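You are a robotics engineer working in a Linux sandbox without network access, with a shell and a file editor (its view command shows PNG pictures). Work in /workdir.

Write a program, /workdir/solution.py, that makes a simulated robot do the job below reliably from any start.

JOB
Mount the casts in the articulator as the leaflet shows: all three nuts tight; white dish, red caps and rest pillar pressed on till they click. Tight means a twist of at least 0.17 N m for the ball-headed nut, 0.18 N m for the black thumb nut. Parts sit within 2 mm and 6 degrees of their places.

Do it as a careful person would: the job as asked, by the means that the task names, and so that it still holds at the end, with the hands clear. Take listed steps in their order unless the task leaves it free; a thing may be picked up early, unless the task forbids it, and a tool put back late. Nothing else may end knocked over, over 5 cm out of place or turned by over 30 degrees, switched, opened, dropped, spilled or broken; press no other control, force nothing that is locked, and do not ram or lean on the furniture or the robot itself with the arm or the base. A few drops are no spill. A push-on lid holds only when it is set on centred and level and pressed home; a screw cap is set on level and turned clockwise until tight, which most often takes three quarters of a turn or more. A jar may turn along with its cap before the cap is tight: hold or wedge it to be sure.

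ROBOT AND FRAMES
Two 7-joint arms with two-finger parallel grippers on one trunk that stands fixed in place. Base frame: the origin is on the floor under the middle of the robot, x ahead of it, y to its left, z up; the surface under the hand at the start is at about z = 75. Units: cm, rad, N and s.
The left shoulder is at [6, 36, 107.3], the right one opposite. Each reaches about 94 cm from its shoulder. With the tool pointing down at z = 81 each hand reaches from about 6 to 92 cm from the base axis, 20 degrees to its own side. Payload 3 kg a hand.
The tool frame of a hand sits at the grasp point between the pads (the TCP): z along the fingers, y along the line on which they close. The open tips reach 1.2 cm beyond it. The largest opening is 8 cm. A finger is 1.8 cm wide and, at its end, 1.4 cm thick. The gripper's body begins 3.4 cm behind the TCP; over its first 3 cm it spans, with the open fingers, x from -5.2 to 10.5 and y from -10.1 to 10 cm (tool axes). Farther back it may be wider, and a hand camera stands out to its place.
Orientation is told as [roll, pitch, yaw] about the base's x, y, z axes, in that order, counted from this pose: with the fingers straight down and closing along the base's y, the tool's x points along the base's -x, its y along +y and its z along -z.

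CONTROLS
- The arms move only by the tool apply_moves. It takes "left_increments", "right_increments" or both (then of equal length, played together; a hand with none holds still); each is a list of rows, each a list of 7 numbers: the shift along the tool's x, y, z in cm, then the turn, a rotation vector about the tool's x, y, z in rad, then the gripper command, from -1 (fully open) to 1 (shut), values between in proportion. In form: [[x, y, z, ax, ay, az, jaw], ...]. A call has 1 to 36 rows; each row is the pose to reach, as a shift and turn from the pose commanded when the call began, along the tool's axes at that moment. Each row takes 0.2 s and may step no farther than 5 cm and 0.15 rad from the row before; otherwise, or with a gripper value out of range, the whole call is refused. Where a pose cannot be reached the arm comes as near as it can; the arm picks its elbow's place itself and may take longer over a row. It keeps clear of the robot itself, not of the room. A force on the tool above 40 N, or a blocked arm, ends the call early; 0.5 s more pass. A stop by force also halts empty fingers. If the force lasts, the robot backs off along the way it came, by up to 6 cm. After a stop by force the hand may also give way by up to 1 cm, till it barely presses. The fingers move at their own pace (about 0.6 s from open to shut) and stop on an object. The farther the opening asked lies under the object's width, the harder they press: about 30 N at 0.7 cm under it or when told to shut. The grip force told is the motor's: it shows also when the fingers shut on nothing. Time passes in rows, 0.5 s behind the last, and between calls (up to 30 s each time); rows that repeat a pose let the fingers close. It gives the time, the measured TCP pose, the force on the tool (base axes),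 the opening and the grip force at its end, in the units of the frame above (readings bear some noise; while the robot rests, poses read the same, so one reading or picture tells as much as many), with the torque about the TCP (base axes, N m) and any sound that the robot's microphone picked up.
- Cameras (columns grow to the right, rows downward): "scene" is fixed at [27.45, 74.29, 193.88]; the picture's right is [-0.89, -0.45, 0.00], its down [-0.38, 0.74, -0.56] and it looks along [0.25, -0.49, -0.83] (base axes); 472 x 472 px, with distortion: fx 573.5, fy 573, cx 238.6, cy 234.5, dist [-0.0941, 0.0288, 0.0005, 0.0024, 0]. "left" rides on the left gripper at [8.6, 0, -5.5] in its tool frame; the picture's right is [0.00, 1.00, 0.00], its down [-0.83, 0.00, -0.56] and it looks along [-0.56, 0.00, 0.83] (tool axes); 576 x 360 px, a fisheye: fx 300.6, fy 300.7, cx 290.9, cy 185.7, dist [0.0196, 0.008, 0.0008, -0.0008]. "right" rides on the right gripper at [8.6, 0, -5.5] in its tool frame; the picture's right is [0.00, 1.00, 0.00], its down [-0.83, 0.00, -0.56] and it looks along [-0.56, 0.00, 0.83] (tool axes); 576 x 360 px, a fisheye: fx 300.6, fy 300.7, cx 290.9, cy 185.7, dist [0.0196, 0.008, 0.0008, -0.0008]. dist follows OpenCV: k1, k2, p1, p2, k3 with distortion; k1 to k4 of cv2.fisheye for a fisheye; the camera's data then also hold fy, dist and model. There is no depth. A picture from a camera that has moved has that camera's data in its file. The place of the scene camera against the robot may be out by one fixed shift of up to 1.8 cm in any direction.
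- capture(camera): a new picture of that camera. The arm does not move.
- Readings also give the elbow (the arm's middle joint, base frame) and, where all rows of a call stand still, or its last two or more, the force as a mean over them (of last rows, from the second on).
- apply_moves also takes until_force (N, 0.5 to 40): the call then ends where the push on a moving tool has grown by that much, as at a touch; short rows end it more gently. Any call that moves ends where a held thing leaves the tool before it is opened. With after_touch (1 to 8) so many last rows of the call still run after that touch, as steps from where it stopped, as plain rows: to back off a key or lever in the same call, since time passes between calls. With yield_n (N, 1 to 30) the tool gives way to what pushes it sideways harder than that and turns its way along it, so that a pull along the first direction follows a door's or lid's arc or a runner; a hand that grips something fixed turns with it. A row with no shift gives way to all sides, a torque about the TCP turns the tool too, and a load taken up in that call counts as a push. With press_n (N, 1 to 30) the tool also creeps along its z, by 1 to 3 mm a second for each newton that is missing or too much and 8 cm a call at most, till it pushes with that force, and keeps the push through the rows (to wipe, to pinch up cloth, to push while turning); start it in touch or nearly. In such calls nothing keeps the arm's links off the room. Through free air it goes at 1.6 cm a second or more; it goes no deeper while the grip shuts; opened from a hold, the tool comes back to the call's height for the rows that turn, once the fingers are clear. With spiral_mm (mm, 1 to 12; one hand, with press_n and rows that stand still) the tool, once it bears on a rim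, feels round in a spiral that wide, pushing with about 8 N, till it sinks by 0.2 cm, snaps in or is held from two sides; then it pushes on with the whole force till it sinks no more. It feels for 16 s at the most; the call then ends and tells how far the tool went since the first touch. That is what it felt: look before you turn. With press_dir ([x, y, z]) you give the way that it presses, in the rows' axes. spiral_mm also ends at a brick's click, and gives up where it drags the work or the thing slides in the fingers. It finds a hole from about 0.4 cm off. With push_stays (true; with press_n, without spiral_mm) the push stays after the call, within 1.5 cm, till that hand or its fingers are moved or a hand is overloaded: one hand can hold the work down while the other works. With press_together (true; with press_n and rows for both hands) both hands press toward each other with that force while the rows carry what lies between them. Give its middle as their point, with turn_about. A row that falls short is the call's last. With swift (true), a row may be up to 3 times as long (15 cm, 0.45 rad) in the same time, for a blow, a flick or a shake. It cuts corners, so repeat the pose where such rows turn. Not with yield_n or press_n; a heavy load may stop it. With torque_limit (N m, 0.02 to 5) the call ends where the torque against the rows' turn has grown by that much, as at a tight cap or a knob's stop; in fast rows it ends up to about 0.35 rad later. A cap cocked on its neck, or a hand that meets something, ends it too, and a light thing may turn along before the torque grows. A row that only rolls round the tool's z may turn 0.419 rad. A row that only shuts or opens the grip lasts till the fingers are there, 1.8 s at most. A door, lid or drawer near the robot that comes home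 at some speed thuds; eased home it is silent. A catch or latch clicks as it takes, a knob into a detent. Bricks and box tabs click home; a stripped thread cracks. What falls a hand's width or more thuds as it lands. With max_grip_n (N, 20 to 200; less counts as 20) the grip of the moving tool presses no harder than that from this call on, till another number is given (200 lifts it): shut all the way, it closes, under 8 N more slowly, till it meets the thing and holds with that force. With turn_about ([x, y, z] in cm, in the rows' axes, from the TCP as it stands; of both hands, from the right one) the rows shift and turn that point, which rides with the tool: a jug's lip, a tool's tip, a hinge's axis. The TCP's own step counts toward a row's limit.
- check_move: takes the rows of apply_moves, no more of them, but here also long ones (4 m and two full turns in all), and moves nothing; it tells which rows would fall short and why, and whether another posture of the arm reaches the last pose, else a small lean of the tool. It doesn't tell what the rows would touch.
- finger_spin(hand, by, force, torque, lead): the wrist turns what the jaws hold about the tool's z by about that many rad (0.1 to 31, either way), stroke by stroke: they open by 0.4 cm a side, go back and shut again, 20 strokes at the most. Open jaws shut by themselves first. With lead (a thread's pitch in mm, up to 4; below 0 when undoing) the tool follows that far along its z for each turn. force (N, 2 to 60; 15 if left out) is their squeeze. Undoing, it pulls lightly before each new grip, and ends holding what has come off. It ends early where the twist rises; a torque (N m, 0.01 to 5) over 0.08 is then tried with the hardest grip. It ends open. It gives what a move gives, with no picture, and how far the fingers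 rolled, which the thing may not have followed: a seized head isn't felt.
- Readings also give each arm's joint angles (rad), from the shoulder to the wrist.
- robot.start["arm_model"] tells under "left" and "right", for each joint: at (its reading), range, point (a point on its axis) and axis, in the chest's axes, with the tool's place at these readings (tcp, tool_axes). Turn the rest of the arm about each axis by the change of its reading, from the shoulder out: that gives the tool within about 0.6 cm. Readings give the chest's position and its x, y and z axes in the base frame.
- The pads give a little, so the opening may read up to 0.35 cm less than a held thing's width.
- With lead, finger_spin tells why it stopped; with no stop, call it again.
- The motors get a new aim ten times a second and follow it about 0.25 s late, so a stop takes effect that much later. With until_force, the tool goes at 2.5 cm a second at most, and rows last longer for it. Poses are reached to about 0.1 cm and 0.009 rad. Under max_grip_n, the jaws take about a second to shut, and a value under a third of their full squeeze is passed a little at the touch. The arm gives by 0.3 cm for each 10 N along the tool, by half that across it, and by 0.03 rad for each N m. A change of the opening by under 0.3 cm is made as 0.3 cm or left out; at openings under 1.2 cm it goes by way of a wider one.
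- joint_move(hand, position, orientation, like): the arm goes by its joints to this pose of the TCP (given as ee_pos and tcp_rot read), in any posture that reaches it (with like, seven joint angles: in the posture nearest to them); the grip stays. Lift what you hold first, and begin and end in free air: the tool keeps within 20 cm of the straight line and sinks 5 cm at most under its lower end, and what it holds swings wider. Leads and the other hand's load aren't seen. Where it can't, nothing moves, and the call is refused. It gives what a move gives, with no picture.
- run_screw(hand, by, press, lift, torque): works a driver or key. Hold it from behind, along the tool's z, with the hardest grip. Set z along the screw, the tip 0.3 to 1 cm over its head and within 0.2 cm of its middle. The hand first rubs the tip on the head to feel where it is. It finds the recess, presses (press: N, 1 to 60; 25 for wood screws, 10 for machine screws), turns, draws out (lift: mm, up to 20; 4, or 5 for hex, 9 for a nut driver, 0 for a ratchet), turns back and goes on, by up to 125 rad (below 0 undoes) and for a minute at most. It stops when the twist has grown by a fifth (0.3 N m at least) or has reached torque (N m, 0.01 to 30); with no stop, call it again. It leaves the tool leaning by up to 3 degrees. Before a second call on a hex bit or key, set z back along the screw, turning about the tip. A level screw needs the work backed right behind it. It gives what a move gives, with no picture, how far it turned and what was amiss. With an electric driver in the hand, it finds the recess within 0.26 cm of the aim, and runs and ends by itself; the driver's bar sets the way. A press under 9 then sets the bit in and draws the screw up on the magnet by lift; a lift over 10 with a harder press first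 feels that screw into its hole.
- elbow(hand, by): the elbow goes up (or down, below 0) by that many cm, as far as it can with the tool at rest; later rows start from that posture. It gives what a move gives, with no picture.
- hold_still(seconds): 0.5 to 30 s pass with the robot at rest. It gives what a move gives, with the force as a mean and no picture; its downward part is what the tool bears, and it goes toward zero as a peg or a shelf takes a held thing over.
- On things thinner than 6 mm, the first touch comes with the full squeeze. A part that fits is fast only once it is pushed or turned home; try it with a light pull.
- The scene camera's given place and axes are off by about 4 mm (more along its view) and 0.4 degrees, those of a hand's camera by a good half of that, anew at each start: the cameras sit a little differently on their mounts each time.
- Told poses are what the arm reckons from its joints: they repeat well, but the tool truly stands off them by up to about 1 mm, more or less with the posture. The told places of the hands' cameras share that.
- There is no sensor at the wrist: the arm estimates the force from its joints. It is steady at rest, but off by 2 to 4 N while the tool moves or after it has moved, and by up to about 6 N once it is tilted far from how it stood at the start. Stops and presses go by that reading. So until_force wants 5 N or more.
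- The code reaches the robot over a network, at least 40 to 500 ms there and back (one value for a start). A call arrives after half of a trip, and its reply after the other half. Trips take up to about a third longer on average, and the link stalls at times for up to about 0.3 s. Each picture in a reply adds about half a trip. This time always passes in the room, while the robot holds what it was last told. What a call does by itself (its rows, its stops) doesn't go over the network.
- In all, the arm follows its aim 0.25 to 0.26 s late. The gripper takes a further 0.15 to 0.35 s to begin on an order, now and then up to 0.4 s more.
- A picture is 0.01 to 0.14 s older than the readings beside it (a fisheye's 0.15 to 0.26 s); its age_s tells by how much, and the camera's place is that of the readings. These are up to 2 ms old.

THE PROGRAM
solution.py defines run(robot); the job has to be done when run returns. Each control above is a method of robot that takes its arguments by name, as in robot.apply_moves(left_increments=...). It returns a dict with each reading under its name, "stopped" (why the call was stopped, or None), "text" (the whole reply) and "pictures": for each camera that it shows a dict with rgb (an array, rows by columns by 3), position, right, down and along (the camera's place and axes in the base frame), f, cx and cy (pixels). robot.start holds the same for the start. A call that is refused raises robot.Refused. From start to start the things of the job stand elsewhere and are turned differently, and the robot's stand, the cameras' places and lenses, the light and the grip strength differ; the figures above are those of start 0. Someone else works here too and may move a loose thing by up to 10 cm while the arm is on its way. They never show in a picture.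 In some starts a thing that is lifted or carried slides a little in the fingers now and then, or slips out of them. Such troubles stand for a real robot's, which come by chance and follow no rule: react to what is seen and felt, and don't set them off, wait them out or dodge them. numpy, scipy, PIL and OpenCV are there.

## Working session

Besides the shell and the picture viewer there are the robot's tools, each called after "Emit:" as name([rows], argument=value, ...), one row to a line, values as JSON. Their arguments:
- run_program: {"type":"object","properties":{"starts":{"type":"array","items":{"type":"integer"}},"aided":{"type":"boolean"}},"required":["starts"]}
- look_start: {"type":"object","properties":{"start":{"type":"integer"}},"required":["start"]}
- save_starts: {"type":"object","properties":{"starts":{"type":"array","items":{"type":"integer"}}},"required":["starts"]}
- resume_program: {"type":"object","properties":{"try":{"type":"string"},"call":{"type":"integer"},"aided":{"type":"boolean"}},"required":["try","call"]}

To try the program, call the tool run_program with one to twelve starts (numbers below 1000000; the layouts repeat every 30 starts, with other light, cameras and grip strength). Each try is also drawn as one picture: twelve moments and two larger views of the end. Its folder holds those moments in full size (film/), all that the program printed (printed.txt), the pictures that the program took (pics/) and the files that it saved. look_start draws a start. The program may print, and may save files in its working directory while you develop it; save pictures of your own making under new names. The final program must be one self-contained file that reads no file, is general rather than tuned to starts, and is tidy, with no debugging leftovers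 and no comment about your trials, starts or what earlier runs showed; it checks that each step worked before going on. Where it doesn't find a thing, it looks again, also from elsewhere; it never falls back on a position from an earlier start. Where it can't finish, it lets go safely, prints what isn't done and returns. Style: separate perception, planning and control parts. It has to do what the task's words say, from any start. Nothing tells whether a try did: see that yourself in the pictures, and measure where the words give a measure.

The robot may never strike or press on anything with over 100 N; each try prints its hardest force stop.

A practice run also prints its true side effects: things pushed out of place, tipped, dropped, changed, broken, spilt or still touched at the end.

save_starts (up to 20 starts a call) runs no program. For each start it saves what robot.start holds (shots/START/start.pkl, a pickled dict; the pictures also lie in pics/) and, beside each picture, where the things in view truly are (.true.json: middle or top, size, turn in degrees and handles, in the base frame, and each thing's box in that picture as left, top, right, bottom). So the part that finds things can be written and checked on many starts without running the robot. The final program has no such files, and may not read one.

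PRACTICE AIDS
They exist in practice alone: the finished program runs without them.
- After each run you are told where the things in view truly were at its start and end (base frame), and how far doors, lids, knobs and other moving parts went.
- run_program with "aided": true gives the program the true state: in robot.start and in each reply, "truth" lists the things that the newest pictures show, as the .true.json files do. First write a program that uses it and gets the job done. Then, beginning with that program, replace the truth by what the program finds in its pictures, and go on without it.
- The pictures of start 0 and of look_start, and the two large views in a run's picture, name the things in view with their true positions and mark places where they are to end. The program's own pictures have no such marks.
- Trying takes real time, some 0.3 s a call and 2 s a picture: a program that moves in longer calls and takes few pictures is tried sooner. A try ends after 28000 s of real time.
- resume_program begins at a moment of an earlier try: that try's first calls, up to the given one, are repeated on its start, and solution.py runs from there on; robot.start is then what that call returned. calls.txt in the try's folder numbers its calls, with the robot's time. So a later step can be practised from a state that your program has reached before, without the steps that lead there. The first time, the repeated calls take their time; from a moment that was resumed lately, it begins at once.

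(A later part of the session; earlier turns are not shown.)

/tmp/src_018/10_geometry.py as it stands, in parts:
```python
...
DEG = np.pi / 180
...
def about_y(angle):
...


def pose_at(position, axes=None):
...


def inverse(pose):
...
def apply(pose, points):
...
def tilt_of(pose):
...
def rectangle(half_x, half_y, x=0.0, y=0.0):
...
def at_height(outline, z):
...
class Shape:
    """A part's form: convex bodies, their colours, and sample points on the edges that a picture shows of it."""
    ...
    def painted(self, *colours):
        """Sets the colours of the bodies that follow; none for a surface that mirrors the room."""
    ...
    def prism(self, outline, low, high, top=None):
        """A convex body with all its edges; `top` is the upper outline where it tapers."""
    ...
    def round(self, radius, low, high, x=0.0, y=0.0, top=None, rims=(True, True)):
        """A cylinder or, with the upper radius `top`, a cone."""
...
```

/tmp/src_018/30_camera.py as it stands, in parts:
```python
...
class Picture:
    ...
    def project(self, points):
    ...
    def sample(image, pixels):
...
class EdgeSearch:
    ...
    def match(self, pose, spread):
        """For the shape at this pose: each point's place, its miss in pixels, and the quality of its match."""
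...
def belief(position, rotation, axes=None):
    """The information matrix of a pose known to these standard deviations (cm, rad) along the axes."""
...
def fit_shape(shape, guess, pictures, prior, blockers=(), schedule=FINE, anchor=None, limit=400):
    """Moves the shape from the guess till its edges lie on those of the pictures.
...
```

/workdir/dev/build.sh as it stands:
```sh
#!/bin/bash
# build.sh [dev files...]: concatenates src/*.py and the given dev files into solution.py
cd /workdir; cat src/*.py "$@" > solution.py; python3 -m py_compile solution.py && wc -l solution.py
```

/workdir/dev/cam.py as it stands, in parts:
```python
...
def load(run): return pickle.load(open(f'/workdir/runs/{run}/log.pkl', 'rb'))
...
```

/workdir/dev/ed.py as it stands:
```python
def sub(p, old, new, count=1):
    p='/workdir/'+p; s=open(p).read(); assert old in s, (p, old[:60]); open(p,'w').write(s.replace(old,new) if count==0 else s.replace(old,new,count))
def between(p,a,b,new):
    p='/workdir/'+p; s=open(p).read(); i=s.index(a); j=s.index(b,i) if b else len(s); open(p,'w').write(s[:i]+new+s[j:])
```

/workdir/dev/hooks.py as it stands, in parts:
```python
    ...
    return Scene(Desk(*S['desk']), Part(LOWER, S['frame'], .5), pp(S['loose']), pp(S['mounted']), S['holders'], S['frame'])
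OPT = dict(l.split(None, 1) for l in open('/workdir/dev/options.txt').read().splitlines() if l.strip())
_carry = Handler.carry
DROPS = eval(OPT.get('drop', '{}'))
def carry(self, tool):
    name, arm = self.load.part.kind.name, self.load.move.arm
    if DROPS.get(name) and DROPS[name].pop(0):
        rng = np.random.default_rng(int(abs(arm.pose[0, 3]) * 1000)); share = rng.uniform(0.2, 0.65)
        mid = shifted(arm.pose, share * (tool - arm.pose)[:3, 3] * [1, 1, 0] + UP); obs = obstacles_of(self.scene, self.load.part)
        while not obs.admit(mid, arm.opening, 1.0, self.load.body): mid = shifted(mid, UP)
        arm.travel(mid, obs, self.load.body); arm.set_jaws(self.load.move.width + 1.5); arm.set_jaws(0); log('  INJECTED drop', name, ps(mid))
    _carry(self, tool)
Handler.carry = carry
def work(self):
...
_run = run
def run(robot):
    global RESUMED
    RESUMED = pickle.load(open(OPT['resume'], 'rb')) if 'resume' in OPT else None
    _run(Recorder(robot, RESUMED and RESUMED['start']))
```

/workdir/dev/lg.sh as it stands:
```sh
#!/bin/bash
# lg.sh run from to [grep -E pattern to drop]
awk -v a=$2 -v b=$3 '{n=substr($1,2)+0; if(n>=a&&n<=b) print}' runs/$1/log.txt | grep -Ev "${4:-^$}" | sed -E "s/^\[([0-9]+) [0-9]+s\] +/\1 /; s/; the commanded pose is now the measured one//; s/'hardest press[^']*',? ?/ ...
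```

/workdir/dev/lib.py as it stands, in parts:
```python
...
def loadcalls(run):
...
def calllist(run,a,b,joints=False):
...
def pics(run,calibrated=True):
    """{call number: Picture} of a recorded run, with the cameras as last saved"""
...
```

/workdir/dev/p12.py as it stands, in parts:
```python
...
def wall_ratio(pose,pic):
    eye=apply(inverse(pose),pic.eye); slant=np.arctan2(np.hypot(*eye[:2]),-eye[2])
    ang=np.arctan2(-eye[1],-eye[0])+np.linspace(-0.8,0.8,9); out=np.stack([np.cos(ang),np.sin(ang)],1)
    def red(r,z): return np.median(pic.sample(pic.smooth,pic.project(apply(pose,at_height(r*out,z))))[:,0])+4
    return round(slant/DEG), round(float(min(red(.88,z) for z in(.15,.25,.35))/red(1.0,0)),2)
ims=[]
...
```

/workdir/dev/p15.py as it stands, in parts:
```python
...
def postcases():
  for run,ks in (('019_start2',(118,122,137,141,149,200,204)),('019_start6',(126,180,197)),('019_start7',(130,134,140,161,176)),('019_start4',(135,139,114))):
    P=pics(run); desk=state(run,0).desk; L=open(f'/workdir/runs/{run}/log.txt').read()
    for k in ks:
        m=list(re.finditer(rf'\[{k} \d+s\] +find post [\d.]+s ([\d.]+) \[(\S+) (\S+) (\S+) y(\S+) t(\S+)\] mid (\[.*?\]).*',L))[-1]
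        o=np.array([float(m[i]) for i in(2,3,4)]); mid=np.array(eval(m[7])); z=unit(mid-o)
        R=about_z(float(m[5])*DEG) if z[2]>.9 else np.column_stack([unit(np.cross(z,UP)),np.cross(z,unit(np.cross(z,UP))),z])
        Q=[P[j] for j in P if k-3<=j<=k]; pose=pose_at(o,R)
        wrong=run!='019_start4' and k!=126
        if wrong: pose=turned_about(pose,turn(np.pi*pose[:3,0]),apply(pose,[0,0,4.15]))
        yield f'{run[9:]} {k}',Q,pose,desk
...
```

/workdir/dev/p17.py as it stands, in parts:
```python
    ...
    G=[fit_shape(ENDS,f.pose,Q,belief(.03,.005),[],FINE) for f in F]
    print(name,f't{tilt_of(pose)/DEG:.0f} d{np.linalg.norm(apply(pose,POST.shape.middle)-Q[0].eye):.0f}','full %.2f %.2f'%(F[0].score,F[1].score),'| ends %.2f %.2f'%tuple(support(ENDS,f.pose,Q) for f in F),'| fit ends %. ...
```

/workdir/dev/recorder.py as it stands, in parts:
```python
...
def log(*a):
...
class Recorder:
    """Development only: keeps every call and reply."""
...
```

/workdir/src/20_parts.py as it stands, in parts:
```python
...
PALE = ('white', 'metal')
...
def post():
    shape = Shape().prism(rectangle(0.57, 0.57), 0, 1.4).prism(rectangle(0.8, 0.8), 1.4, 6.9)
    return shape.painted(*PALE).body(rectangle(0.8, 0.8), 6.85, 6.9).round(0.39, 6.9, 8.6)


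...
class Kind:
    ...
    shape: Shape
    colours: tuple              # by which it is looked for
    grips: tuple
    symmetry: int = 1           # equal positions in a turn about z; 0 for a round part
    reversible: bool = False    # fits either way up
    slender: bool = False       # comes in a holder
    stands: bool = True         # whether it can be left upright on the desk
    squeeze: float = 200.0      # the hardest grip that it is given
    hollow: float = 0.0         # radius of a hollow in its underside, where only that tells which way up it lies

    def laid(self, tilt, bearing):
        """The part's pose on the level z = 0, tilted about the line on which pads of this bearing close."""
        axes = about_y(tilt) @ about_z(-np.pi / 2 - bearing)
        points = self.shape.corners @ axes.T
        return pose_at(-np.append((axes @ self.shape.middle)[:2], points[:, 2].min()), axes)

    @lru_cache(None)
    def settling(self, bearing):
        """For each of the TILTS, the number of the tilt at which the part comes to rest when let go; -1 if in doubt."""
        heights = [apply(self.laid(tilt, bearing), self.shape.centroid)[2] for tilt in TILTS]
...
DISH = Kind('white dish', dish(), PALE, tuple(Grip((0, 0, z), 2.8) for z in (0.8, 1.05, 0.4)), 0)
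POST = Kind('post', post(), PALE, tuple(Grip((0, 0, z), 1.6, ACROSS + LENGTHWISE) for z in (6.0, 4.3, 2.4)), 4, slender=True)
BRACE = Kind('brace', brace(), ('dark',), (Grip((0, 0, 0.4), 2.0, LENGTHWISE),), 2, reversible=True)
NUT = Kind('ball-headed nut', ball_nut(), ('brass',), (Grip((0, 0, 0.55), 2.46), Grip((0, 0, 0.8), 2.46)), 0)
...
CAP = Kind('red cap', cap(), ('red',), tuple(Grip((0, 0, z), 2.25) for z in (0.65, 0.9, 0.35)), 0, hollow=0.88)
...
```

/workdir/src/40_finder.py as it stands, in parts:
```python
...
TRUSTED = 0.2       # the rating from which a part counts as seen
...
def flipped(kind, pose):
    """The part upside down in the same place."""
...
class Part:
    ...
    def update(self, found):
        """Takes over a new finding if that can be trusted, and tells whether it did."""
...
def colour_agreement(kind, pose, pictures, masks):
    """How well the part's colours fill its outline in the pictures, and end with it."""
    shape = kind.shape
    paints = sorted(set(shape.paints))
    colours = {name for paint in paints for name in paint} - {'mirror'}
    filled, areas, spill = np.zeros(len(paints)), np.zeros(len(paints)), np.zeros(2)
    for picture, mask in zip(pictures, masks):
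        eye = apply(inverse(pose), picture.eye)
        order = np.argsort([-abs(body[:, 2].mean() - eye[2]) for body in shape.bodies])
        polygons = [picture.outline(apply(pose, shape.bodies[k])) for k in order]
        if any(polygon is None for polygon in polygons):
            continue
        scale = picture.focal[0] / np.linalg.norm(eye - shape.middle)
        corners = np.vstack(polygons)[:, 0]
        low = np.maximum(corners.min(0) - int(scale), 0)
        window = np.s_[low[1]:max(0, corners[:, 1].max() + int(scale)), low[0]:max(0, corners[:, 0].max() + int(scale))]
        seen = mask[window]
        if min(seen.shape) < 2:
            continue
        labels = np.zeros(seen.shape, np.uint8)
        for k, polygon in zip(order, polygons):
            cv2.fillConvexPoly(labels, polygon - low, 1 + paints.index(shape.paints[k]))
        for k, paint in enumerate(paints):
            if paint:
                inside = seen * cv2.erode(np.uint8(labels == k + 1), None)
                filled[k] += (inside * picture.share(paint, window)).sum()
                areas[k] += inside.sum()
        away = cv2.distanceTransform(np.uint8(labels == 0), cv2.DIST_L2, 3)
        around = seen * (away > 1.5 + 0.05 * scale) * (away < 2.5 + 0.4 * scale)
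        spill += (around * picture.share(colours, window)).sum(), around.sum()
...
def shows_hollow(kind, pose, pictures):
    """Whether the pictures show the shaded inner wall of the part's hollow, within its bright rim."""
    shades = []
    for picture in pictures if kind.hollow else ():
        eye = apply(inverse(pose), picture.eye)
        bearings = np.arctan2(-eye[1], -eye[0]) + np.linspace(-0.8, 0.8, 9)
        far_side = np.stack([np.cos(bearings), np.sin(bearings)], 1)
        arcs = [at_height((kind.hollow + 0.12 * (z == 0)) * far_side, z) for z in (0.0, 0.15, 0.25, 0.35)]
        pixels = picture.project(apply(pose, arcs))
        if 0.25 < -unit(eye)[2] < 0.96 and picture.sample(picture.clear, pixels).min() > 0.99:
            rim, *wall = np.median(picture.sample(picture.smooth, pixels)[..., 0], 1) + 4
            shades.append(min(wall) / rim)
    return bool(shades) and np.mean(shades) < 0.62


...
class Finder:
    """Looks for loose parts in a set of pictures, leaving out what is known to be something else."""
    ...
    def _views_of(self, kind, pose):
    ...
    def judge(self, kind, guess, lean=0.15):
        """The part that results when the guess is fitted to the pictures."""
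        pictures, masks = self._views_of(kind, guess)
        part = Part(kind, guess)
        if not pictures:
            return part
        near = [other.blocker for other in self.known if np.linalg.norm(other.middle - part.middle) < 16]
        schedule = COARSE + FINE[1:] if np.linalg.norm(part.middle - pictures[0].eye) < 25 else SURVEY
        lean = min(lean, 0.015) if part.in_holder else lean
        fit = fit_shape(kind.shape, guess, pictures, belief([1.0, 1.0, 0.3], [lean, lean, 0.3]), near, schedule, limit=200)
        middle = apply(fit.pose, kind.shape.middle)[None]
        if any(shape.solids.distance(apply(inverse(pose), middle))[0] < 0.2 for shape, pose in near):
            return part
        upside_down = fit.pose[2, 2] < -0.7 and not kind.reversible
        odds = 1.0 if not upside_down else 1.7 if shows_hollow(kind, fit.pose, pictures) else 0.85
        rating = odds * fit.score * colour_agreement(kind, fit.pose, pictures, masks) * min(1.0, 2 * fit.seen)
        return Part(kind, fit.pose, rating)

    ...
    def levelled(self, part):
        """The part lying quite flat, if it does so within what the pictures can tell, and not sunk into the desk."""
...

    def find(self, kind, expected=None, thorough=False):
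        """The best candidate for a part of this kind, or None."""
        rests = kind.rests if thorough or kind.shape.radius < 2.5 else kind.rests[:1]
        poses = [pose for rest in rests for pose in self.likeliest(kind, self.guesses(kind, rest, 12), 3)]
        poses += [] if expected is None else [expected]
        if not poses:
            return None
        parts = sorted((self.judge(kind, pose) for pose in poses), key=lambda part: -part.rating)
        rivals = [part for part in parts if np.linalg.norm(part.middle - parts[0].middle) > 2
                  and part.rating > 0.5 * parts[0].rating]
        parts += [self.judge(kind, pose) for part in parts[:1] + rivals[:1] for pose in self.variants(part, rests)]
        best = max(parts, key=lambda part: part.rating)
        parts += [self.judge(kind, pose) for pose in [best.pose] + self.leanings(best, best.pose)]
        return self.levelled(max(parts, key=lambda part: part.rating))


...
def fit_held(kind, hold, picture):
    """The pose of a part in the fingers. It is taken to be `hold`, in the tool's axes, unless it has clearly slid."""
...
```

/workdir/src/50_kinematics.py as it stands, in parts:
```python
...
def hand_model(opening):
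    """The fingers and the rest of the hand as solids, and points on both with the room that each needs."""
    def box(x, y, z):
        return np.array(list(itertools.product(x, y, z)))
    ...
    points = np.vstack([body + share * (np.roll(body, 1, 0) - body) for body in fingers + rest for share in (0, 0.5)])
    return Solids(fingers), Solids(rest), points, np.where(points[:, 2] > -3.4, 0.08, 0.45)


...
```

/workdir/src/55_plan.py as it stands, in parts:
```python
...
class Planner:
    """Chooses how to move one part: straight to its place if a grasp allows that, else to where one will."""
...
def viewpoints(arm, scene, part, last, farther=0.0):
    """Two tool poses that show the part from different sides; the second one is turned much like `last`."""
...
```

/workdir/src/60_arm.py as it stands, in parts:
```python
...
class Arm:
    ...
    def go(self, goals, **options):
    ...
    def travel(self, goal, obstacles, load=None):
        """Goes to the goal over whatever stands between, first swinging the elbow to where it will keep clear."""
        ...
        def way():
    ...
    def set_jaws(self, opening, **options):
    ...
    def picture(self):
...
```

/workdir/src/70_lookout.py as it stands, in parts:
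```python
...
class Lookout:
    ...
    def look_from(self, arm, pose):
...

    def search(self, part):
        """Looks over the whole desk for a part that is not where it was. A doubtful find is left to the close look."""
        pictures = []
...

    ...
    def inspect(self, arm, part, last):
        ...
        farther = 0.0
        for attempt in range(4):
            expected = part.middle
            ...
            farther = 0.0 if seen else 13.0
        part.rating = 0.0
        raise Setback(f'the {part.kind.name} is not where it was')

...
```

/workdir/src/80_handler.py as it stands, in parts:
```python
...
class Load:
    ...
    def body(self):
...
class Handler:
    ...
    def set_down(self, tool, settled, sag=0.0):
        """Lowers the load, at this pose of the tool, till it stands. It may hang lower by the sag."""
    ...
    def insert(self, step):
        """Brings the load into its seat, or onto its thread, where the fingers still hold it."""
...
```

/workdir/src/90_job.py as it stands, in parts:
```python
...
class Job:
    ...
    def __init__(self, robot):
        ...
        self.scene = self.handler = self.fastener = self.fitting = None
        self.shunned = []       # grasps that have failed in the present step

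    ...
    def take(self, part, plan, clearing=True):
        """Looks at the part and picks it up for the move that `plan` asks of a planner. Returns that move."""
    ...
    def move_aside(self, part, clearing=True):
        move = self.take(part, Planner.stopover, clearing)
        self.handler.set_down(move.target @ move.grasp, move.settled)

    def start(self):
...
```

```bash
cd /workdir/dev; cat > /tmp/e1.py <<'E'
import sys; sys.path.insert(0,'/workdir/dev')
from ed import *
p='src/20_parts.py'
sub(p,'''    shape = Shape().prism(rectangle(0.57, 0.57), 0, 1.4).prism(rectangle(0.8, 0.8), 1.4, 6.9)
    return shape.painted(*PALE).body(rectangle(0.8, 0.8), 6.85, 6.9).round(0.39, 6.9, 8.6)
''','''    shape = Shape().prism(rectangle(0.5, 0.5), 0, 1.45).prism(rectangle(0.8, 0.8), 1.45, 6.9)
    return shape.painted(*PALE).body(rectangle(0.8, 0.8), 6.85, 6.9).round(0.38, 6.9, 8.6)


def post_ends():
    return Shape(0.1).prism(rectangle(0.5, 0.5), 0, 1.45).body(rectangle(0.8, 0.8), 1.45, 6.9).round(0.38, 6.9, 8.6)
''')
sub(p,'''    hollow: float = 0.0         # radius of a hollow in its underside, where only that tells which way up it lies
''','''    hollow: float = 0.0         # radius of a hollow in its underside, where only that tells which way up it lies
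    ends: Shape = None          # the edges that tell its two ends apart, where these look much alike
    polished: bool = False      # its flanks mirror the desk while it stands, and show its colours when it lies
''')
sub(p,'''for z in (6.0, 4.3, 2.4)), 4, slender=True)''','''for z in (6.0, 4.3, 2.4)), 4,
            slender=True, ends=post_ends(), polished=True)''')
p='src/40_finder.py'
sub(p,'''    shape = kind.shape
    paints = sorted(set(shape.paints))
''','''    shape = kind.shape
    coats = [kind.colours] * len(shape.paints) if kind.polished and abs(pose[2, 2]) < 0.7 else shape.paints
    paints = sorted(set(coats))
''')
sub(p,'paints.index(shape.paints[k])','paints.index(coats[k])')
sub(p,'''            rim, *wall = np.median(picture.sample(picture.smooth, pixels)[..., 0], 1) + 4
            shades.append(min(wall) / rim)''','''            rim, *wall = np.median(picture.sample(picture.smooth, pixels), 1) + 4
            shades.append(min(shade[0] for shade in wall) / rim[0] if rim[0] > 1.4 * rim[1] else 1.0)''')
sub(p,'''"""Whether the pictures show the shaded inner wall of the part's hollow, within its bright rim."""''','''"""Whether the pictures show the shaded inner wall of the part's hollow, within its bright red rim."""''')
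sub(p,'''    def find(self, kind, expected=None, thorough=False):''','''    def right_way_round(self, part):
        """A lying part, turned end for end if its ends then fit better."""
        kind = part.kind
        if kind.ends is None or part.in_holder:
            return part
        pictures = self._views_of(kind, part.pose)[0]
        ways = part, self.judge(kind, flipped(kind, part.pose))
        best = max(ways, key=lambda way: fit_shape(kind.ends, way.pose, pictures, belief(0.03, 0.005)).score)
        return Part(kind, best.pose, part.rating)

    def find(self, kind, expected=None, thorough=False):''')
sub(p,'''        return self.levelled(max(parts, key=lambda part: part.rating))''','''        return self.levelled(self.right_way_round(max(parts, key=lambda part: part.rating)))''')
sub(p,'''        odds = 1.0 if not upside_down else 1.7 if shows_hollow(kind, fit.pose, pictures) else 0.85
''','''        odds = 1.0 if not upside_down else 1.7 if shows_hollow(kind, fit.pose, pictures) else 0.85
        odds *= 1.25 if kind.polished and part.in_holder else 1.0
''')
E
python3 /tmp/e1.py; cat > p18.py <<'E'
from p15 import *
for name,Q,pose,desk in postcases():
    mid=apply(pose,POST.shape.middle); f=Finder(Q,desk,[],mid); r=f.find(POST,thorough=True)
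    print(name,f't{tilt_of(pose)/DEG:.0f}',f'{r.rating:.2f} t{tilt_of(r.pose)/DEG:.0f}','axis',round(r.pose[:3,2]@pose[:3,2],2),'off',(r.middle-mid).round(2))
    if name in('7 134','7 140','2 122','6 180'):
        P=pics('019_start'+name[0]); q=P[int(name[2:])+2]; print('   recheck',Finder([q],desk,[],mid).judge(POST,r.pose,.03).rating)
E
python3 p18.py; sed -i 's/    def red(r,z): return.*/&\n    rim=np.median(pic.sample(pic.smooth,pic.project(apply(pose,at_height(out,0)))),0)+4/; s/red(1.0,0)),2)/red(1.0,0)),2), round(float(rim[0]\/rim[1]),1)/' p11.py p12.py; python3 p11.py 2>&1 | cut -c1-170
```

```text
2 118 t90 0.43 t90 axis 1.0 off [ 0.06 -0.01  0.02]
2 122 t89 0.44 t89 axis 1.0 off [ 0.   -0.01 -0.02]
   recheck 0.5846726564820258
2 137 t180 0.24 t0 axis -1.0 off [-0.  -0.   0.3]
2 141 t180 0.30 t1 axis -1.0 off [0.09 0.02 0.31]
2 149 t180 0.31 t0 axis -1.0 off [0.01 0.01 0.3 ]
2 200 t180 0.21 t0 axis -1.0 off [-0.    0.01  0.3 ]
2 204 t180 0.39 t0 axis -1.0 off [0.  0.  0.3]
6 126 t0 0.66 t0 axis 1.0 off [ 0.22 -0.79 -0.16]
6 180 t100 0.56 t102 axis 1.0 off [0.47 0.29 0.25]
   recheck 0.343145259462625
6 197 t180 0.34 t0 axis -1.0 off [0.   0.   0.31]
7 130 t90 0.47 t90 axis 1.0 off [ 0.   -0.05  0.01]
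7 134 t90 0.42 t90 axis 1.0 off [ 0.01 -0.01 -0.01]
   recheck 0.5967748088487211
7 140 t90 0.40 t90 axis 1.0 off [-0.    0.01  0.  ]
   recheck 0.5889042126814544
7 161 t89 0.31 t90 axis 1.0 off [ 0.03  0.   -0.07]
7 176 t90 0.34 t90 axis 1.0 off [-0.   -0.01  0.  ]
4 135 t0 0.53 t0 axis 1.0 off [0.01 0.   0.  ]
4 139 t0 0.32 t0 axis 1.0 off [-0.01 -0.    0.  ]
4 114 t0 0.43 t0 axis 1.0 off [0.02 6.52 0.  ]
012_start22 434 t 0.0 up 0.63 dn 0.38 [(32, 1.04, 3.0, 1.0), (32, 0.99, 2.8, 1.0), (43, 0.98, 2.6, 1.0)]
012_start22 458 t 0.0 up 0.63 dn 0.38 [(31, 1.03, 3.1, 1.0), (27, 1.02, 3.0, 1.0), (42, 1.0, 2.2, 1.0)]
017_start1 454 t 0.0 up 0.64 dn 0.40 [(26, 1.14, 2.1, 1.0), (17, 1.1, 2.6, 1.0), (30, 1.05, 2.3, 1.0)]
017_start1 477 t 0.0 up 0.58 dn 0.36 [(33, 0.98, 3.0, 1.0), (19, 1.26, 2.6, 1.0), (37, 1.11, 2.7, 1.0)]
017_start22 426 t 0.0 up 0.60 dn 0.36 [(30, 1.02, 3.2, 1.0), (35, 1.02, 2.5, 1.0), (47, 0.89, 2.8, 1.0)]
017_start22 449 t 0.0 up 0.59 dn 0.37 [(32, 1.02, 2.5, 1.0), (27, 1.02, 3.2, 1.0), (48, 0.99, 2.7, 1.0)]
017_start24 428 t 0.0 up 0.68 dn 0.46 [(19, 1.05, 3.2, 1.0), (24, 1.1, 2.7, 1.0), (44, 0.93, 2.7, 1.0)]
017_start24 451 t 0.1 up 0.69 dn 0.41 [(38, 1.01, 3.5, 1.0), (44, 1.0, 2.6, 1.0), (55, 0.97, 3.0, 1.0)]
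017_start24 482 t 6.6 up 0.00 dn 0.00 [(27, 0.95, 1.1, 1.0), (20, 0.97, 1.1, 1.0), (33, 0.93, 1.1, 1.0)]
017_start24 482 t 6.6 up 0.00 dn 0.00 [(27, 0.95, 1.1, 1.0), (20, 0.97, 1.1, 1.0), (33, 0.93, 1.1, 1.0)]
017_start24 516 t 0.0 up 0.66 dn 0.38 [(39, 1.01, 3.5, 1.0), (44, 0.99, 3.0, 1.0), (54, 1.0, 2.5, 1.0)]
017_start35 419 t 180.0 up 0.44 dn 0.83 [(50, 0.28, 2.7, 1.0), (35, 0.27, 2.9, 1.0), (46, 0.33, 2.6, 1.0)]
017_start35 434 t 7.1 up 0.49 dn 0.81 [(35, 0.27, 2.7, 1.0), (36, 0.31, 2.5, 1.0), (45, 0.31, 2.5, 1.0)]
018_start42 451 t 0.0 up 0.61 dn 0.39 [(33, 1.0, 2.5, 1.0), (28, 1.01, 3.4, 1.0), (41, 0.99, 2.4, 1.0)]
018_start42 476 t 0.0 up 0.61 dn 0.40 [(43, 1.0, 2.7, 1.0), (28, 1.01, 3.4, 1.0), (39, 0.98, 3.1, 1.0)]
018_start60 486 t 12.1 up 0.46 dn 0.89 [(5, 0.91, 2.8, 1.0), (53, 0.29, 2.2, 1.0), (68, 0.17, 1.9, 1.0)]
018_start60 492 t 5.5 up 0.48 dn 0.91 [(54, 0.26, 2.6, 1.0), (5, 0.66, 2.6, 1.0), (20, 0.39, 2.7, 1.0)]
018_start60 498 t 12.7 up 0.47 dn 0.91 [(54, 0.29, 2.3, 1.0), (5, 0.69, 3.0, 1.0), (68, 0.16, 1.4, 1.0)]
018_start60 513 t 179.9 up 0.44 dn 0.79 [(33, 0.45, 2.9, 1.0), (37, 0.35, 3.0, 1.0), (2, 0.7, 2.8, 1.0)]
018_start60 548 t 0.0 up 0.71 dn 0.43 [(42, 1.04, 1.8, 1.0), (38, 1.01, 2.7, 1.0), (49, 0.99, 3.0, 1.0)]
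018_start60 575 t 27.8 up 0.61 dn 0.46 [(6, 1.04, 2.6, 1.0)]
018_start60 597 t 0.0 up 0.59 dn 0.34 [(42, 1.0, 2.4, 1.0), (42, 0.98, 1.3, 1.0), (54, 0.98, 2.3, 1.0)]
018_start60 611 t 0.0 up 0.68 dn 0.40 [(44, 1.04, 2.3, 1.0), (32, 1.04, 2.6, 1.0), (40, 1.07, 2.2, 1.0)]
018_start60 615 t 0.0 up 0.59 dn 0.37 [(42, 1.06, 2.3, 1.0), (41, 1.0, 1.7, 1.0), (48, 0.95, 1.5, 1.0)]
018_start65 433 t 180.0 up 0.47 dn 0.85 [(44, 0.29, 2.8, 1.0), (34, 0.4, 2.6, 1.0), (45, 0.3, 2.4, 1.0)]
018_start65 448 t 180.0 up 0.38 dn 0.64 [(36, 0.28, 2.8, 1.0), (33, 0.22, 1.5, 1.0), (71, 0.26, 2.4, 1.0)]
018_start65 480 t 180.0 up 0.41 dn 0.77 [(33, 0.26, 1.7, 1.0), (34, 0.34, 2.7, 1.0), (72, 0.21, 1.4, 1.0)]
018_start65 516 t 0.1 up 0.69 dn 0.41 [(39, 1.02, 3.4, 1.0), (43, 0.97, 2.9, 1.0), (52, 0.99, 2.8, 1.0)]
018_start65 539 t 0.0 up 0.62 dn 0.36 [(40, 0.99, 1.8, 1.0), (39, 1.09, 2.4, 1.0), (48, 0.91, 3.2, 1.0)]
```

```bash
cd /workdir/dev; cat > /tmp/e1.py <<'E'
import sys; sys.path.insert(0,'/workdir/dev')
from ed import *
p='src/40_finder.py'
sub(p,'''            shades.append(min(shade[0] for shade in wall) / rim[0] if rim[0] > 1.4 * rim[1] else 1.0)''','''            if rim[0] > 1.6 * rim[1]:
                shades.append(min(shade[0] for shade in wall) / rim[0])''')
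E
python3 /tmp/e1.py; cat > p12.py <<'E'
from lib import *
import re,os
def wall_ratio(pose,pic):
    eye=apply(inverse(pose),pic.eye)
    ang=np.arctan2(-eye[1],-eye[0])+np.linspace(-0.8,0.8,9); out=np.stack([np.cos(ang),np.sin(ang)],1)
    def c(r,z): return np.median(pic.sample(pic.smooth,pic.project(apply(pose,at_height(r*out,z)))),0)+4
    rim=c(1,0)
    return round(float(min(c(.88,z)[0] for z in(.15,.25,.35))/rim[0]),2), round(float(rim[0]/rim[1]),1)
for run in ['017_start35','019_start4','018_start60','018_start65','018_start42','017_start22','017_start24','017_start1']:
    P=pics(run); step=None; out=[]
    for l in open(f'/workdir/runs/{run}/log.txt'):
        m=re.search(r'== (\d+)',l)
        if m: step=int(m[1])
        m=re.match(r'\[(\d+) \d+s\] +held ([\d.]+) .* (\[[^\]]*\])$',l)
        if not m or step not in(14,15) or len(out)>9: continue
        k=int(m[1]); mid=np.array(eval(m[3])); pic=P[k]; g=pose_at(mid-[0,0,.7])
        fit=fit_held(CAP,inverse(pic.tool)@g,pic); f2=fit_held(CAP,inverse(pic.tool)@flipped(CAP,g),pic)
        out.append(f'{wall_ratio(flipped(CAP,fit.pose),pic)}{wall_ratio(f2.pose,pic)} {fit.score:.2f}/{f2.score:.2f}'+'!'*int(shows_hollow(CAP,flipped(CAP,fit.pose),[pic])))
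    print(run,' | '.join(out))
E
python3 p12.py
```

```text
017_start35 (0.4, 2.3)(0.32, 1.9) 0.67/0.56! | (0.33, 2.4)(0.34, 2.4) 0.68/0.60!
019_start4 (0.42, 1.1)(0.97, 1.6) 0.83/0.46 | (0.29, 1.1)(1.03, 2.2) 0.77/0.53 | (0.72, 1.2)(0.88, 2.0) 0.84/0.54 | (0.71, 1.2)(0.88, 2.0) 0.85/0.51 | (0.71, 1.1)(0.76, 1.2) 0.76/0.46 | (0.35, 1.1)(0.86, 1.4) 0.75/0.53 | (0.76, 1.1)(0.89, 1.3) 0.74/0.50 | (0.35, 1.1)(0.73, 1.3) 0.75/0.51 | (0.58, 1.1)(0.93, 1.5) 0.77/0.50 | (0.62, 1.1)(0.79, 1.3) 0.78/0.46
018_start60 (0.31, 1.0)(0.95, 1.4) 0.81/0.52 | (0.48, 1.1)(0.59, 1.0) 0.75/0.60 | (0.3, 1.0)(0.48, 1.1) 0.83/0.46 | (0.31, 1.0)(0.4, 1.1) 0.80/0.44
018_start65 (0.33, 1.1)(0.92, 1.5) 0.85/0.55 | (0.34, 1.1)(0.92, 1.6) 0.80/0.53 | (0.37, 1.1)(0.86, 1.5) 0.84/0.56 | (0.47, 1.1)(0.9, 1.6) 0.80/0.54
018_start42 (0.45, 1.1)(0.98, 1.6) 0.79/0.52 | (0.35, 1.0)(0.99, 1.7) 0.78/0.46 | (0.36, 1.1)(0.98, 1.7) 0.76/0.41 | (0.4, 1.1)(0.49, 1.1) 0.78/0.40
017_start22 (0.42, 1.1)(0.95, 1.5) 0.82/0.46 | (0.45, 1.0)(0.94, 1.5) 0.77/0.48 | (0.34, 1.0)(0.97, 1.5) 0.78/0.44 | (0.35, 1.0)(0.96, 1.5) 0.79/0.45
017_start24 (0.32, 1.0)(0.35, 1.1) 0.80/0.56 | (0.28, 1.1)(0.96, 1.9) 0.76/0.51 | (0.55, 1.0)(0.57, 1.1) 0.78/0.55 | (0.32, 1.1)(0.98, 1.7) 0.80/0.42 | (0.57, 1.1)(0.51, 1.0) 0.82/0.44 | (0.33, 1.1)(0.98, 1.7) 0.76/0.47
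017_start1 (0.27, 1.2)(1.01, 2.6) 0.71/0.57 | (0.34, 1.1)(1.02, 2.6) 0.68/0.54 | (0.28, 1.1)(0.28, 1.1) 0.80/0.41 | (0.41, 1.1)(0.57, 1.2) 0.76/0.37
```

```bash
cd /workdir/dev; cat > /tmp/e1.py <<'E'
import sys; sys.path.insert(0,'/workdir/dev')
from ed import *
p='src/70_lookout.py'
between(p,'''        for attempt in range(4):''','''        part.rating = 0.0''','''        for _ in range(4):
            expected = part.middle
            pictures = [self.look_from(arm, pose) for pose in viewpoints(arm, self.scene, part, last, farther)]
            found = self.find_near(pictures, part)
            seen = part.update(found)
            if seen and not farther and np.linalg.norm(part.middle - expected) < 3:
                return pictures
            if farther and not seen:
                if found is None or found.rating < 0.6 * TRUSTED:
                    break
                part.pose = found.pose
            farther = 0.0 if seen or farther else 13.0
''')
sub(p,'''    def search(self, part):''','''    def find_near(self, pictures, part):
        """The best candidate for the part about where it was, or None."""
        if not pictures:
            return None
        finder = self.finder(pictures, part)
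        found = finder.find(part.kind, part.pose)
        return found if found.rating >= TRUSTED else finder.find(part.kind, part.pose, thorough=True)

    def search(self, part):''')
p='src/90_job.py'
sub(p,'''        move = self.take(part, Planner.stopover, clearing)
        self.handler.set_down(move.target @ move.grasp, move.settled)
''','''        self.stop_over(self.take(part, Planner.stopover, clearing))

    def stop_over(self, move):
        self.handler.set_down(move.target @ move.grasp, move.settled)
        self.shunned = []
''')
sub(p,'''            self.handler.set_down(move.target @ move.grasp, move.settled)
        raise Setback''','''            self.stop_over(move)
        raise Setback''')
sub(p,'''self.shunned = []       # grasps that have failed in the present step''','''self.shunned = []       # grasps that have failed on a part as it lies now''')
E
python3 /tmp/e1.py; python3 -c "
from lib import *
calllist('019_start4',496,503)
P=pics('019_start4'); st,calls=loadcalls('019_start4')
for k,n,kw,r in calls:
    if 498<=k<=501: print(k,[ (t['centre'],t['tilt']) for t in r.get('truth') or [] if 'thumb' in t['name']], r.get('right_finger_force'), r['text'][:200] if k==500 else '')
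"
```

```text
497 r 2 t1285 [59.6, -13.7, 79.2] [0, 0, 14] [-0.8, -0.3, 0.1] 4.77 
498 r 2 t1286 [59.5, -13.8, 79.0] [0, 0, 14] [-0.8, -0.9, 0.3] 4.77 
499 r 4 t1288 [59.5, -13.8, 77.0] [0, 0, 14] [-0.8, -1.0, 2.9] 4.77 
500 r 3 t1289 [59.5, -13.8, 77.1] [0, 0, 14] [0.1, -0.3, 0.9] 2.92 row 1 (right hand): the force on the tool passed 
501 r 2 t1290 [59.5, -13.8, 78.5] [0, 0, 14] [0.0, -1.5, -1.0] 2.89 
502 r 27 t1297 [61.3, 9.1, 93.1] [0, 0, -166] [0.0, -0.7, -0.3] 2.89 
498 [([59.5, -13.7, 76.4], 0)] 0.0 
499 [([59.5, -13.7, 76.4], 0)] 0.1 
500 [([59.6, -13.9, 76.5], 0)] 39.9 t: 1289.3
left_ee_pos: [47.1, 48.04, 104.06]
left_tcp_rot: [-0.001, 0.255, -0.004]
left_force: [-1.7, 0.9, 1.4]
left_mean force: [-2.14, -0.54, 1.14]
left_moment: [-0.04, -0.01, -0.1]
left_gripper_wid
501 [([59.5, -13.9, 77.5], 0)] 39.5 
```

```bash
cd /workdir/dev; sed -i 's/np.where(points\[:, 2\] > -3.4, 0.08, 0.45)/np.where(points[:, 2] > -3.4, 0.125, 0.45)/' ../src/50_kinematics.py; grep -n "0.125, 0.45" ../src/50_kinematics.py; cd ..; W=190 dev/lg.sh 019_start2 330 700 'hover|frame 0|plan none|calibrated|  seat|joint_move|lower False|finger_spin|recheck' | head -40; W=170 dev/lg.sh 019_start6 214 600 'hover|frame 0|calibrated|  seat|joint_move|lower False|finger_spin|recheck' | grep -E "==|!!|mounted|shove|press" | head -50
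```

```text
123:    return Solids(fingers), Solids(rest), points, np.where(points[:, 2] > -3.4, 0.125, 0.45)
330 held 0.58 g-0.2 [-0.04,0.12,0.05] [0.3,-0.2,0.2] [([65.6,5.1,89.8],-79,0)] [65.73,5.16,89.69]
332 held 0.65 g-0.3 [-0.06,0.11,0.07] [0.2,0.2,0.1] [([65.4,5.1,86.8],-79,0)] [65.56,5.15,86.63]
335 lower True [0.01,-0.03,1.44] [-0.6,-0.1,-0.2] [0.04 5.60 9.62 y-0.2 t0.6] [-1,-2.1,-0.3]
336 press 10 ['spiral_mm'] None [0.06 5.39 9.29 y-0.3 t1.2] 84.94 [-0.9,0.5,7.1] [-0.17,-0.41,-0.03] ['the left tool went since the first touch: [-0.28,-0.02,-0.22]']
337 press 10 ['spiral_mm'] None [0.22 5.56 9.25 y-0.7 t1] 84.90 [-2.7,1.3,6.8] [-0.25,-0.38,0.14] ['the left tool went since the first touch: [0.18,-0.13,0.01]']
340 held 0.63 g-0 [-0.06,0.03,-0.07] [0.1,-7,0.1] [([65.4,5.1,89.9],-79,7)] [65.57,5.11,89.66]
342 held 0.62 g-0.1 [-0.06,0.04,-0] [0.2,-6.1,0.1] [([65.4,5.2,86.8],-79,0)] [65.55,5.21,86.53]
345 lower True [0.09,-0.05,1.15] [-0.3,-0.1,0] [0.07 5.67 9.33 y0 t0.3] [-1.7,-0.6,1.2]
346 press 10 ['spiral_mm'] None [0.15 5.54 9.16 y-0.6 t0.4] 84.82 [-0.2,1,8.3] [-0.47,-0.17,0.12] ['the left tool went since the first touch: [-0.12,-0.15,-0.12]']
347 press 10 ['spiral_mm'] None [0.00 5.67 9.18 y-1.3 t0.5] 84.84 [-2.8,-0.2,7.3] [-0.22,-0.29,0.15] ['the left tool went since the first touch: [0.12,0.2,0]']
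351 held 0.66 g0 [0.07,0.02,-0.08] [0.1,-7,0.1] [([65.3,5.1,90],-79,8)] [65.49,5.16,89.74]
353 held 0.62 g0 [0.04,-0,-0.14] [-0.1,-7.3,0.1] [([65.4,5.1,86.8],-79,1)] [65.54,5.14,86.59]
356 lower True [-0.02,-0.06,1.73] [-0.4,0.2,0.1] [-0.09 5.56 9.91 y0.1 t0.4] [-3,-1.1,0.1]
357 press 10 ['spiral_mm'] None [-0.12 5.44 9.62 y0.1 t0.7] 85.13 [-1.3,-0.7,5] [-0.33,-0.46,0] ['the left tool went since the first touch: [-0.22,0.11,-0.26]']
358 press 10 ['spiral_mm'] None [-0.34 5.66 9.56 y-1.1 t0.6] 85.07 [-1.8,0.5,6] [-0.54,-0.27,-0.04] ['the left tool went since the first touch: [0.15,0.2,-0.06]']
362 held 0.59 g-0 [-0.01,-0.01,0] [-0.1,-3,0.2] [([65.4,5.1,89.9],-79,5)] [65.54,5.15,89.65]
364 held 0.57 g-0.1 [-0.03,-0.02,0] [-0.1,-3.4,0.1] [([65.4,5.1,86.9],-79,3)] [65.52,5.2,86.63]
367 lower True [0.03,-0.02,1.75] [-0.3,0.2,-0.3] [0.18 5.62 9.93 y-0.3 t0.4] [-1.4,-0.4,-1]
368 press 10 ['spiral_mm'] None [0.11 5.78 9.90 y-1.3 t0.9] 85.44 [-2.7,0.3,7.5] [-0.46,-0.68,-0.05] ['the left tool went since the first touch: [0.1,0.15,-0.05]']
370 !! SETBACK Setback('the brace did not go into its place')
372 lower True [0.02,0,1.71] [0.3,-0.2,0.3] [-20.36 14.90 2.56 y-11.8 t16.1] [-1.7,-0.5,0.8]
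374 plan 0.0s left direct open 3.8 at [0.08,-0,0.99] lean 8.89 7.52 yaw -90.7 -78.56
378 find brace 0.7s 0.53 [70.40 27.21 76.42 y-90.6 t0.1] mid [70.4,27.21,76.81] 0.23 [([70.3,27.1,77],-91,0)]
378 plan 0.0s left direct open 3.8 at [0,0,0.7] lean 0.09 0.07 yaw -90.57 -78.56
385 picked 1.93 28.2 hold-plan [0.01,-0,0.06] [0,0.1,0.1]
387 held 0.61 g-0.1 [-0.03,0.15,-0] [0.3,0.4,0] [([65.4,5.2,89.8],-79,0)] [65.58,5.19,89.54]
389 held 0.65 g-0.1 [-0.06,0.13,-0.01] [0.1,0.7,-0.1] [([65.4,5.1,86.7],-79,1)] [65.56,5.11,86.5]
392 lower True [0.08,0.01,1.14] [-0.2,-0.3,0] [0.01 5.68 9.33 y0 t0.4] [-1.4,-1.2,-0.2]
393 press 10 ['spiral_mm'] None [0.08 5.96 9.31 y-0.9 t0.2] 84.95 [-2.3,1.9,7.6] [-0.28,-0.35,0.18] ['the left tool went since the first touch: [0.24,0,0.02]']
396 held 0.64 g-0 [-0.03,0.01,-0.06] [0.1,-7.7,-0] [([65.4,5.1,89.8],-79,8)] [65.58,5.1,89.61]
398 held 0.66 g-0 [-0.02,0.03,-0.04] [0,-7.4,-0.1] [([65.4,5.1,86.8],-79,1)] [65.52,5.12,86.55]
401 lower True [0.07,-0.02,1.05] [-0.3,-0.1,0.1] [0.04 5.66 9.23 y0.1 t0.3] [-1.9,-0.3,0.7]
402 press 10 ['spiral_mm'] None [0.30 5.63 9.22 y-0.5 t0.3] 84.86 [-1.7,0.7,6.9] [-0.41,-0.43,0.08] ['the left tool went since the first touch: [0.04,-0.25,0.02]']
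405 held 0.65 g0 [0.01,0.01,-0.04] [0,-6.7,0.2] [([65.4,5.1,90],-79,8)] [65.62,5.16,89.72]
407 held 0.61 g0.1 [-0.03,-0.01,-0.03] [-0.1,-6.2,0.1] [([65.4,5.1,86.8],-78,2)] [65.56,5.15,86.55]
410 lower True [0.02,-0.05,1.59] [-0.3,0.1,-0.1] [-0.09 5.61 9.77 y-0.1 t0.3] [-2.2,-0.6,-1]
411 press 10 ['spiral_mm'] None [0.26 5.65 9.26 y-0.9 t4.9] 84.85 [-2.9,1.4,6.6] [-0.15,-0.43,0.12] ['the left tool went since the first touch: [0.03,-0.18,-0.42]']
412 press 10 ['spiral_mm'] None [0.54 5.61 9.26 y-1.1 t4.9] 84.85 [-1.3,0.3,7.8] [0.12,-0.16,0.2] ['the left tool went since the first touch: [0.01,-0.26,0.01]']
416 held 0.64 g0 [0.02,-0.04,-0.01] [-0.1,-1.9,0.2] [([65.4,5.1,90],-79,4)] [65.53,5.19,89.68]
418 held 0.60 g0.1 [0,-0.05,-0.02] [-0.2,-2.2,0.2] [([65.4,5.1,86.9],-79,3)] [65.54,5.14,86.58]
214 mounted 0.65 n127 g0.1 [4.55 5.66 1.81 y-0.7 t1.4] meant [4.60 5.60 1.70 y0 t0] [([4.45,5.55,5.95],-91,180)]
214 == 3 brace t 382.6
233 press 10 ['spiral_mm'] None [-0.09 5.75 9.37 y-0.5 t0.4] 84.98 [-2,1.1,7.3] [0.08,-0.25,0.01] ['the left tool went since the first touch: [0.14,0.17,-0.04]']
242 press 10 ['spiral_mm'] None [-0.06 5.89 9.57 y-0.6 t0.6] 85.11 [-1.9,1.3,10.3] [-0.2,-0.23,-0.04] ['the left tool went since the first touch: [0.23,0.14,-0.05]']
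251 press 10 ['spiral_mm'] None [-0.02 5.97 9.93 y-0.9 t0.6] 85.44 [-1.1,2.3,9.5] [-0.56,-0.14,0.06] ['the left tool went since the first touch: [0.26,-0.02,-0.03]']
261 press 10 ['spiral_mm'] None [0.27 5.88 10.04 y-1.1 t0.6] 85.56 [-0.9,2.4,7.9] [-0.3,-0.08,-0.07] ['the left tool went since the first touch: [0.21,-0.07,-0.02]']
262 !! SETBACK Setback('the brace did not go into its place')
285 press 10 ['spiral_mm'] None [0.17 5.59 9.38 y-1.1 t0.4] 85.02 [0,2.4,7.8] [0.24,-0.05,-0.11] ['the left tool went since the first touch: [-0.11,-0.11,-0.03]']
294 press 10 ['spiral_mm'] None [0.17 5.72 8.61 y-1.9 t0.4] 84.17 [-1.9,3.1,8.2] [0.1,-0.02,0.01] ['the left tool went since the first touch: [0.07,-0.15,-0.17]']
297 mounted 0.73 n174 g-0 [0.14 5.66 8.56 y-0.5 t1.3] meant [0.00 5.60 8.58 y0 t0] [([0.04,5.57,9.08],-91,8)]
297 == 4 ball-headed nut t 583.4
316 press 7 [] None [-4.57 5.61 10.17 y59.9 t0.3] 86.57 [-1.4,1.1,5.8] [0.34,-0.03,-0.1] []
317 press 7 ['torque_limit'] None [-4.66 5.55 10.09 y-140.3 t0.1] 86.49 [-1.9,0.1,7.2] [0.1,-0.32,-0.06] []
335 mounted 0.65 n145 g-1.1 [-4.21 5.50 9.68 y59.8 t3] meant [-4.59 5.58 9.38 y60 t0] [([-4.08,5.63,10.93],-54,5)]
339 mounted 0.30 n225 g-0.6 [-4.51 5.56 9.04 y60 t0.8] meant [-4.59 5.58 9.38 y60 t0] [([-4.06,5.61,10.89],-54,5)]
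339 == 5 ball-headed nut t 859.4
360 press 7 [] None [4.76 5.54 8.85 y-105 t0.2] 85.13 [-1.9,-3.9,5.6] [0.15,0.07,0.19] []
361 press 7 ['torque_limit'] None [4.33 5.26 8.84 y54.6 t0.4] 85.12 [-6.1,-2.4,6.3] [0.29,-0.08,0.17] []
370 mounted 0.20 n141 g0.2 [4.62 5.40 9.43 y-105 t1.5] meant [4.65 5.48 9.38 y-105 t0] []
374 mounted 0.27 n287 g-1.8 [5.04 5.57 9.39 y-105.6 t2.3] meant [4.65 5.48 9.38 y-105 t0] []
374 !! SETBACK Setback('the ball-headed nut is not home')
386 shove 0.0s None
386 !! SETBACK Setback('the hands had no room to move the ball-headed nut')
409 !! SETBACK Setback('the hands had no room to move the ball-headed nut')
417 shove 0.0s None
417 !! SETBACK Setback('the hands had no room to move the ball-headed nut')
425 shove 0.0s None
425 !! SETBACK Setback('the hands had no room to move the ball-headed nut')
477 press 7 [] None [4.75 5.55 8.67 y89.9 t0.4] 85.00 [-0.5,-0.6,4.6] [-0.15,-0.04,0.23] []
478 press 7 ['torque_limit'] None [4.46 5.32 5.98 y-110.3 t0.8] 82.31 [-2.7,-0.5,1.2] [0.04,-0.12,0.02] []
487 mounted 0.16 n139 g-0.1 [4.59 5.75 9.34 y90 t1.6] meant [4.65 5.48 9.38 y90 t0] []
491 mounted 0.14 n286 g-0.2 [5.14 5.82 9.72 y90 t2] meant [4.65 5.48 9.38 y90 t0] []
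491 !! SETBACK Setback('the ball-headed nut is not home')
507 !! SETBACK Setback('the ball-headed nut is not where it was')
```

```bash
cd /workdir; ls shots | sort -n | tr '\n' ' '; cat dev/sm.py
```

```text
0 1 2 3 4 5 6 7 8 9 10 11 12 13 14 15 16 17 18 19 20 21 22 23 24 25 26 27 28 29 """compact summary of runs: sm.py run..."""
import sys, re, glob
for run in [r for a in sys.argv[1:] for r in sorted(glob.glob(f'/workdir/runs/{a}*'))]:
    try: L = open(run + '/log.txt').read().splitlines()
    except OSError: print(run, 'no log'); continue
    out = []
    for l in L:
        m = re.match(r'\[(\d+) (\d+)s\] +(.*)', l)
        if not m: continue
        k, t, s = m.groups()
        if s.startswith('=='): out.append(f"|{s.split()[1]}@{k}")
        elif s.startswith('!!'): out.append(f"\n  !!{k} {s[11:].replace('Setback(', '').replace('the ', '')[:110]}\n")
        elif s.startswith('end') and 'None' not in s: out.append(f'\n  {s[:200]}')
        elif s.startswith('STOP'): out.append(f'STOP{k}({s[5:60]})')
        elif s.startswith('ARMPRESS'): out.append(f'\n  {k} {s}\n')
        elif s.startswith('finger_spin'):
            m = re.match(r'finger_spin (.*?) ([\d.]+|None) \[', s); out.append(('T' if 'torque' in m[1] else 's' if m[1] == 'None' else f'<{m[1][:30]}>') + m[2][:4])
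        elif s.startswith('joint_move'): out.append('J')
        elif s.startswith('HEARD'): out.append(s[6:])
        elif s.startswith('plan') and ' stop ' in s: out.append('stop') if out[-1] != 'stop' else 0
        elif s.startswith('plan none'): pass
        elif s.startswith('press') and 'spiral' in s: out.append('spiral')
        elif s.startswith('press') and not s.startswith(('press 7', 'press 20')): out.append('p' + s.split()[1])
        elif s.startswith('in the way') and 'None' not in s: out.append('way:' + s.split(None, 4)[4])
        elif s.startswith('scene'):
            low = [p.strip() for p in s.split(')', 1)[-1].split('|') if re.search(r' 0\.[012]\d ', p)]; out.append(f'scene{low}')
        elif s.startswith('find') and (re.search(r's 0\.[012]\d ', s) or 'None' in s[:40]): out.append(f"lowfind{k}:{re.search(r's (0.[0-9]+|None)', s)[1]}")
    print(run.split('/')[-1], L[-1].split(']')[0], ' '.join(out).replace('J J', 'JJ').replace('J J', 'JJ'))
```

```bash
cd /workdir; cat > dev/drops.py <<'E'
import pickle,sys
plan=eval(sys.argv[1]); m={}
for s,d in plan.items(): m[tuple(pickle.load(open(f'/workdir/shots/{s}/start.pkl','rb'))['left_ee_pos'])]=d
open('/workdir/dev/options.txt','w').write('dropmap '+repr(m)+'\n'); print(m)
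E
python3 - <<'E'
import sys; sys.path.insert(0,'/workdir/dev')
from ed import *
p='dev/hooks.py'
sub(p,"arm.travel(mid, obs, self.load.body); arm.set_jaws(","arm.travel(mid, obs, self.load.body)\n        if self.load.part.kind.slender: arm.go([mid @ pose_at([0, 0, 0], about_y(-0.3))], rest=1)\n        arm.set_jaws(")
sub(p,"    _run(Recorder(","    DROPS.update(eval(OPT.get('dropmap', '{}')).get(tuple(robot.start['left_ee_pos']), {})); log('drops', DROPS)\n    _run(Recorder(")
E
python3 dev/drops.py "{8:{'post':[1]},10:{'ball-headed nut':[1],'orange plate':[1]},11:{'upper frame':[1],'red cap':[1]},13:{'yellow cast':[1],'thumb nut':[1]},14:{'wax bite':[1],'brace':[1],'white dish':[1]},16:{'blue cast':[1],'rest pillar':[0,1],'blue plate':[1]}}"; dev/build.sh dev/recorder.py dev/hooks.py; cd dev; timeout 550 python3 t8.py 008_start35 2>&1 | cut -c1-700
```

```text
{(61.44, 17.68, 106.3): {'post': [1]}, (54.92, 36.04, 103.28): {'ball-headed nut': [1], 'orange plate': [1]}, (49.91, 16.63, 106.59): {'upper frame': [1], 'red cap': [1]}, (58.23, 31.6, 102.98): {'yellow cast': [1], 'thumb nut': [1]}, (51.74, 32.69, 106.5): {'wax bite': [1], 'brace': [1], 'white dish': [1]}, (62.54, 27.26, 105.76): {'blue cast': [1], 'rest pillar': [0, 1], 'blue plate': [1]}}
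2896 solution.py
008_start35 site [56.24 1.13 75.09 y-103.3 t0.0] [56.24 1.13 75.09 y-103.3 t0.0] 0.1
    white  r 12/7 | post l 2/0 | post l 1/0 | brace l 0/0 | ball-h r 0/0 | ball-h r 0/0 | blue p l 15/15 | yellow l 8/7 | wax bi r 4/0 | blue c r 0/0 | orange l 0/0 | upper  r 6/0 | pin r 0/0 | thumb  r 0/0 | red ca r 0/0 | red ca r 0/0 | rest p r 48/23 STOP t168>98>90@52,-31 3s | rest p r 45/38 STOP t90>8>0@52,-29 | rest p r 0/0
```

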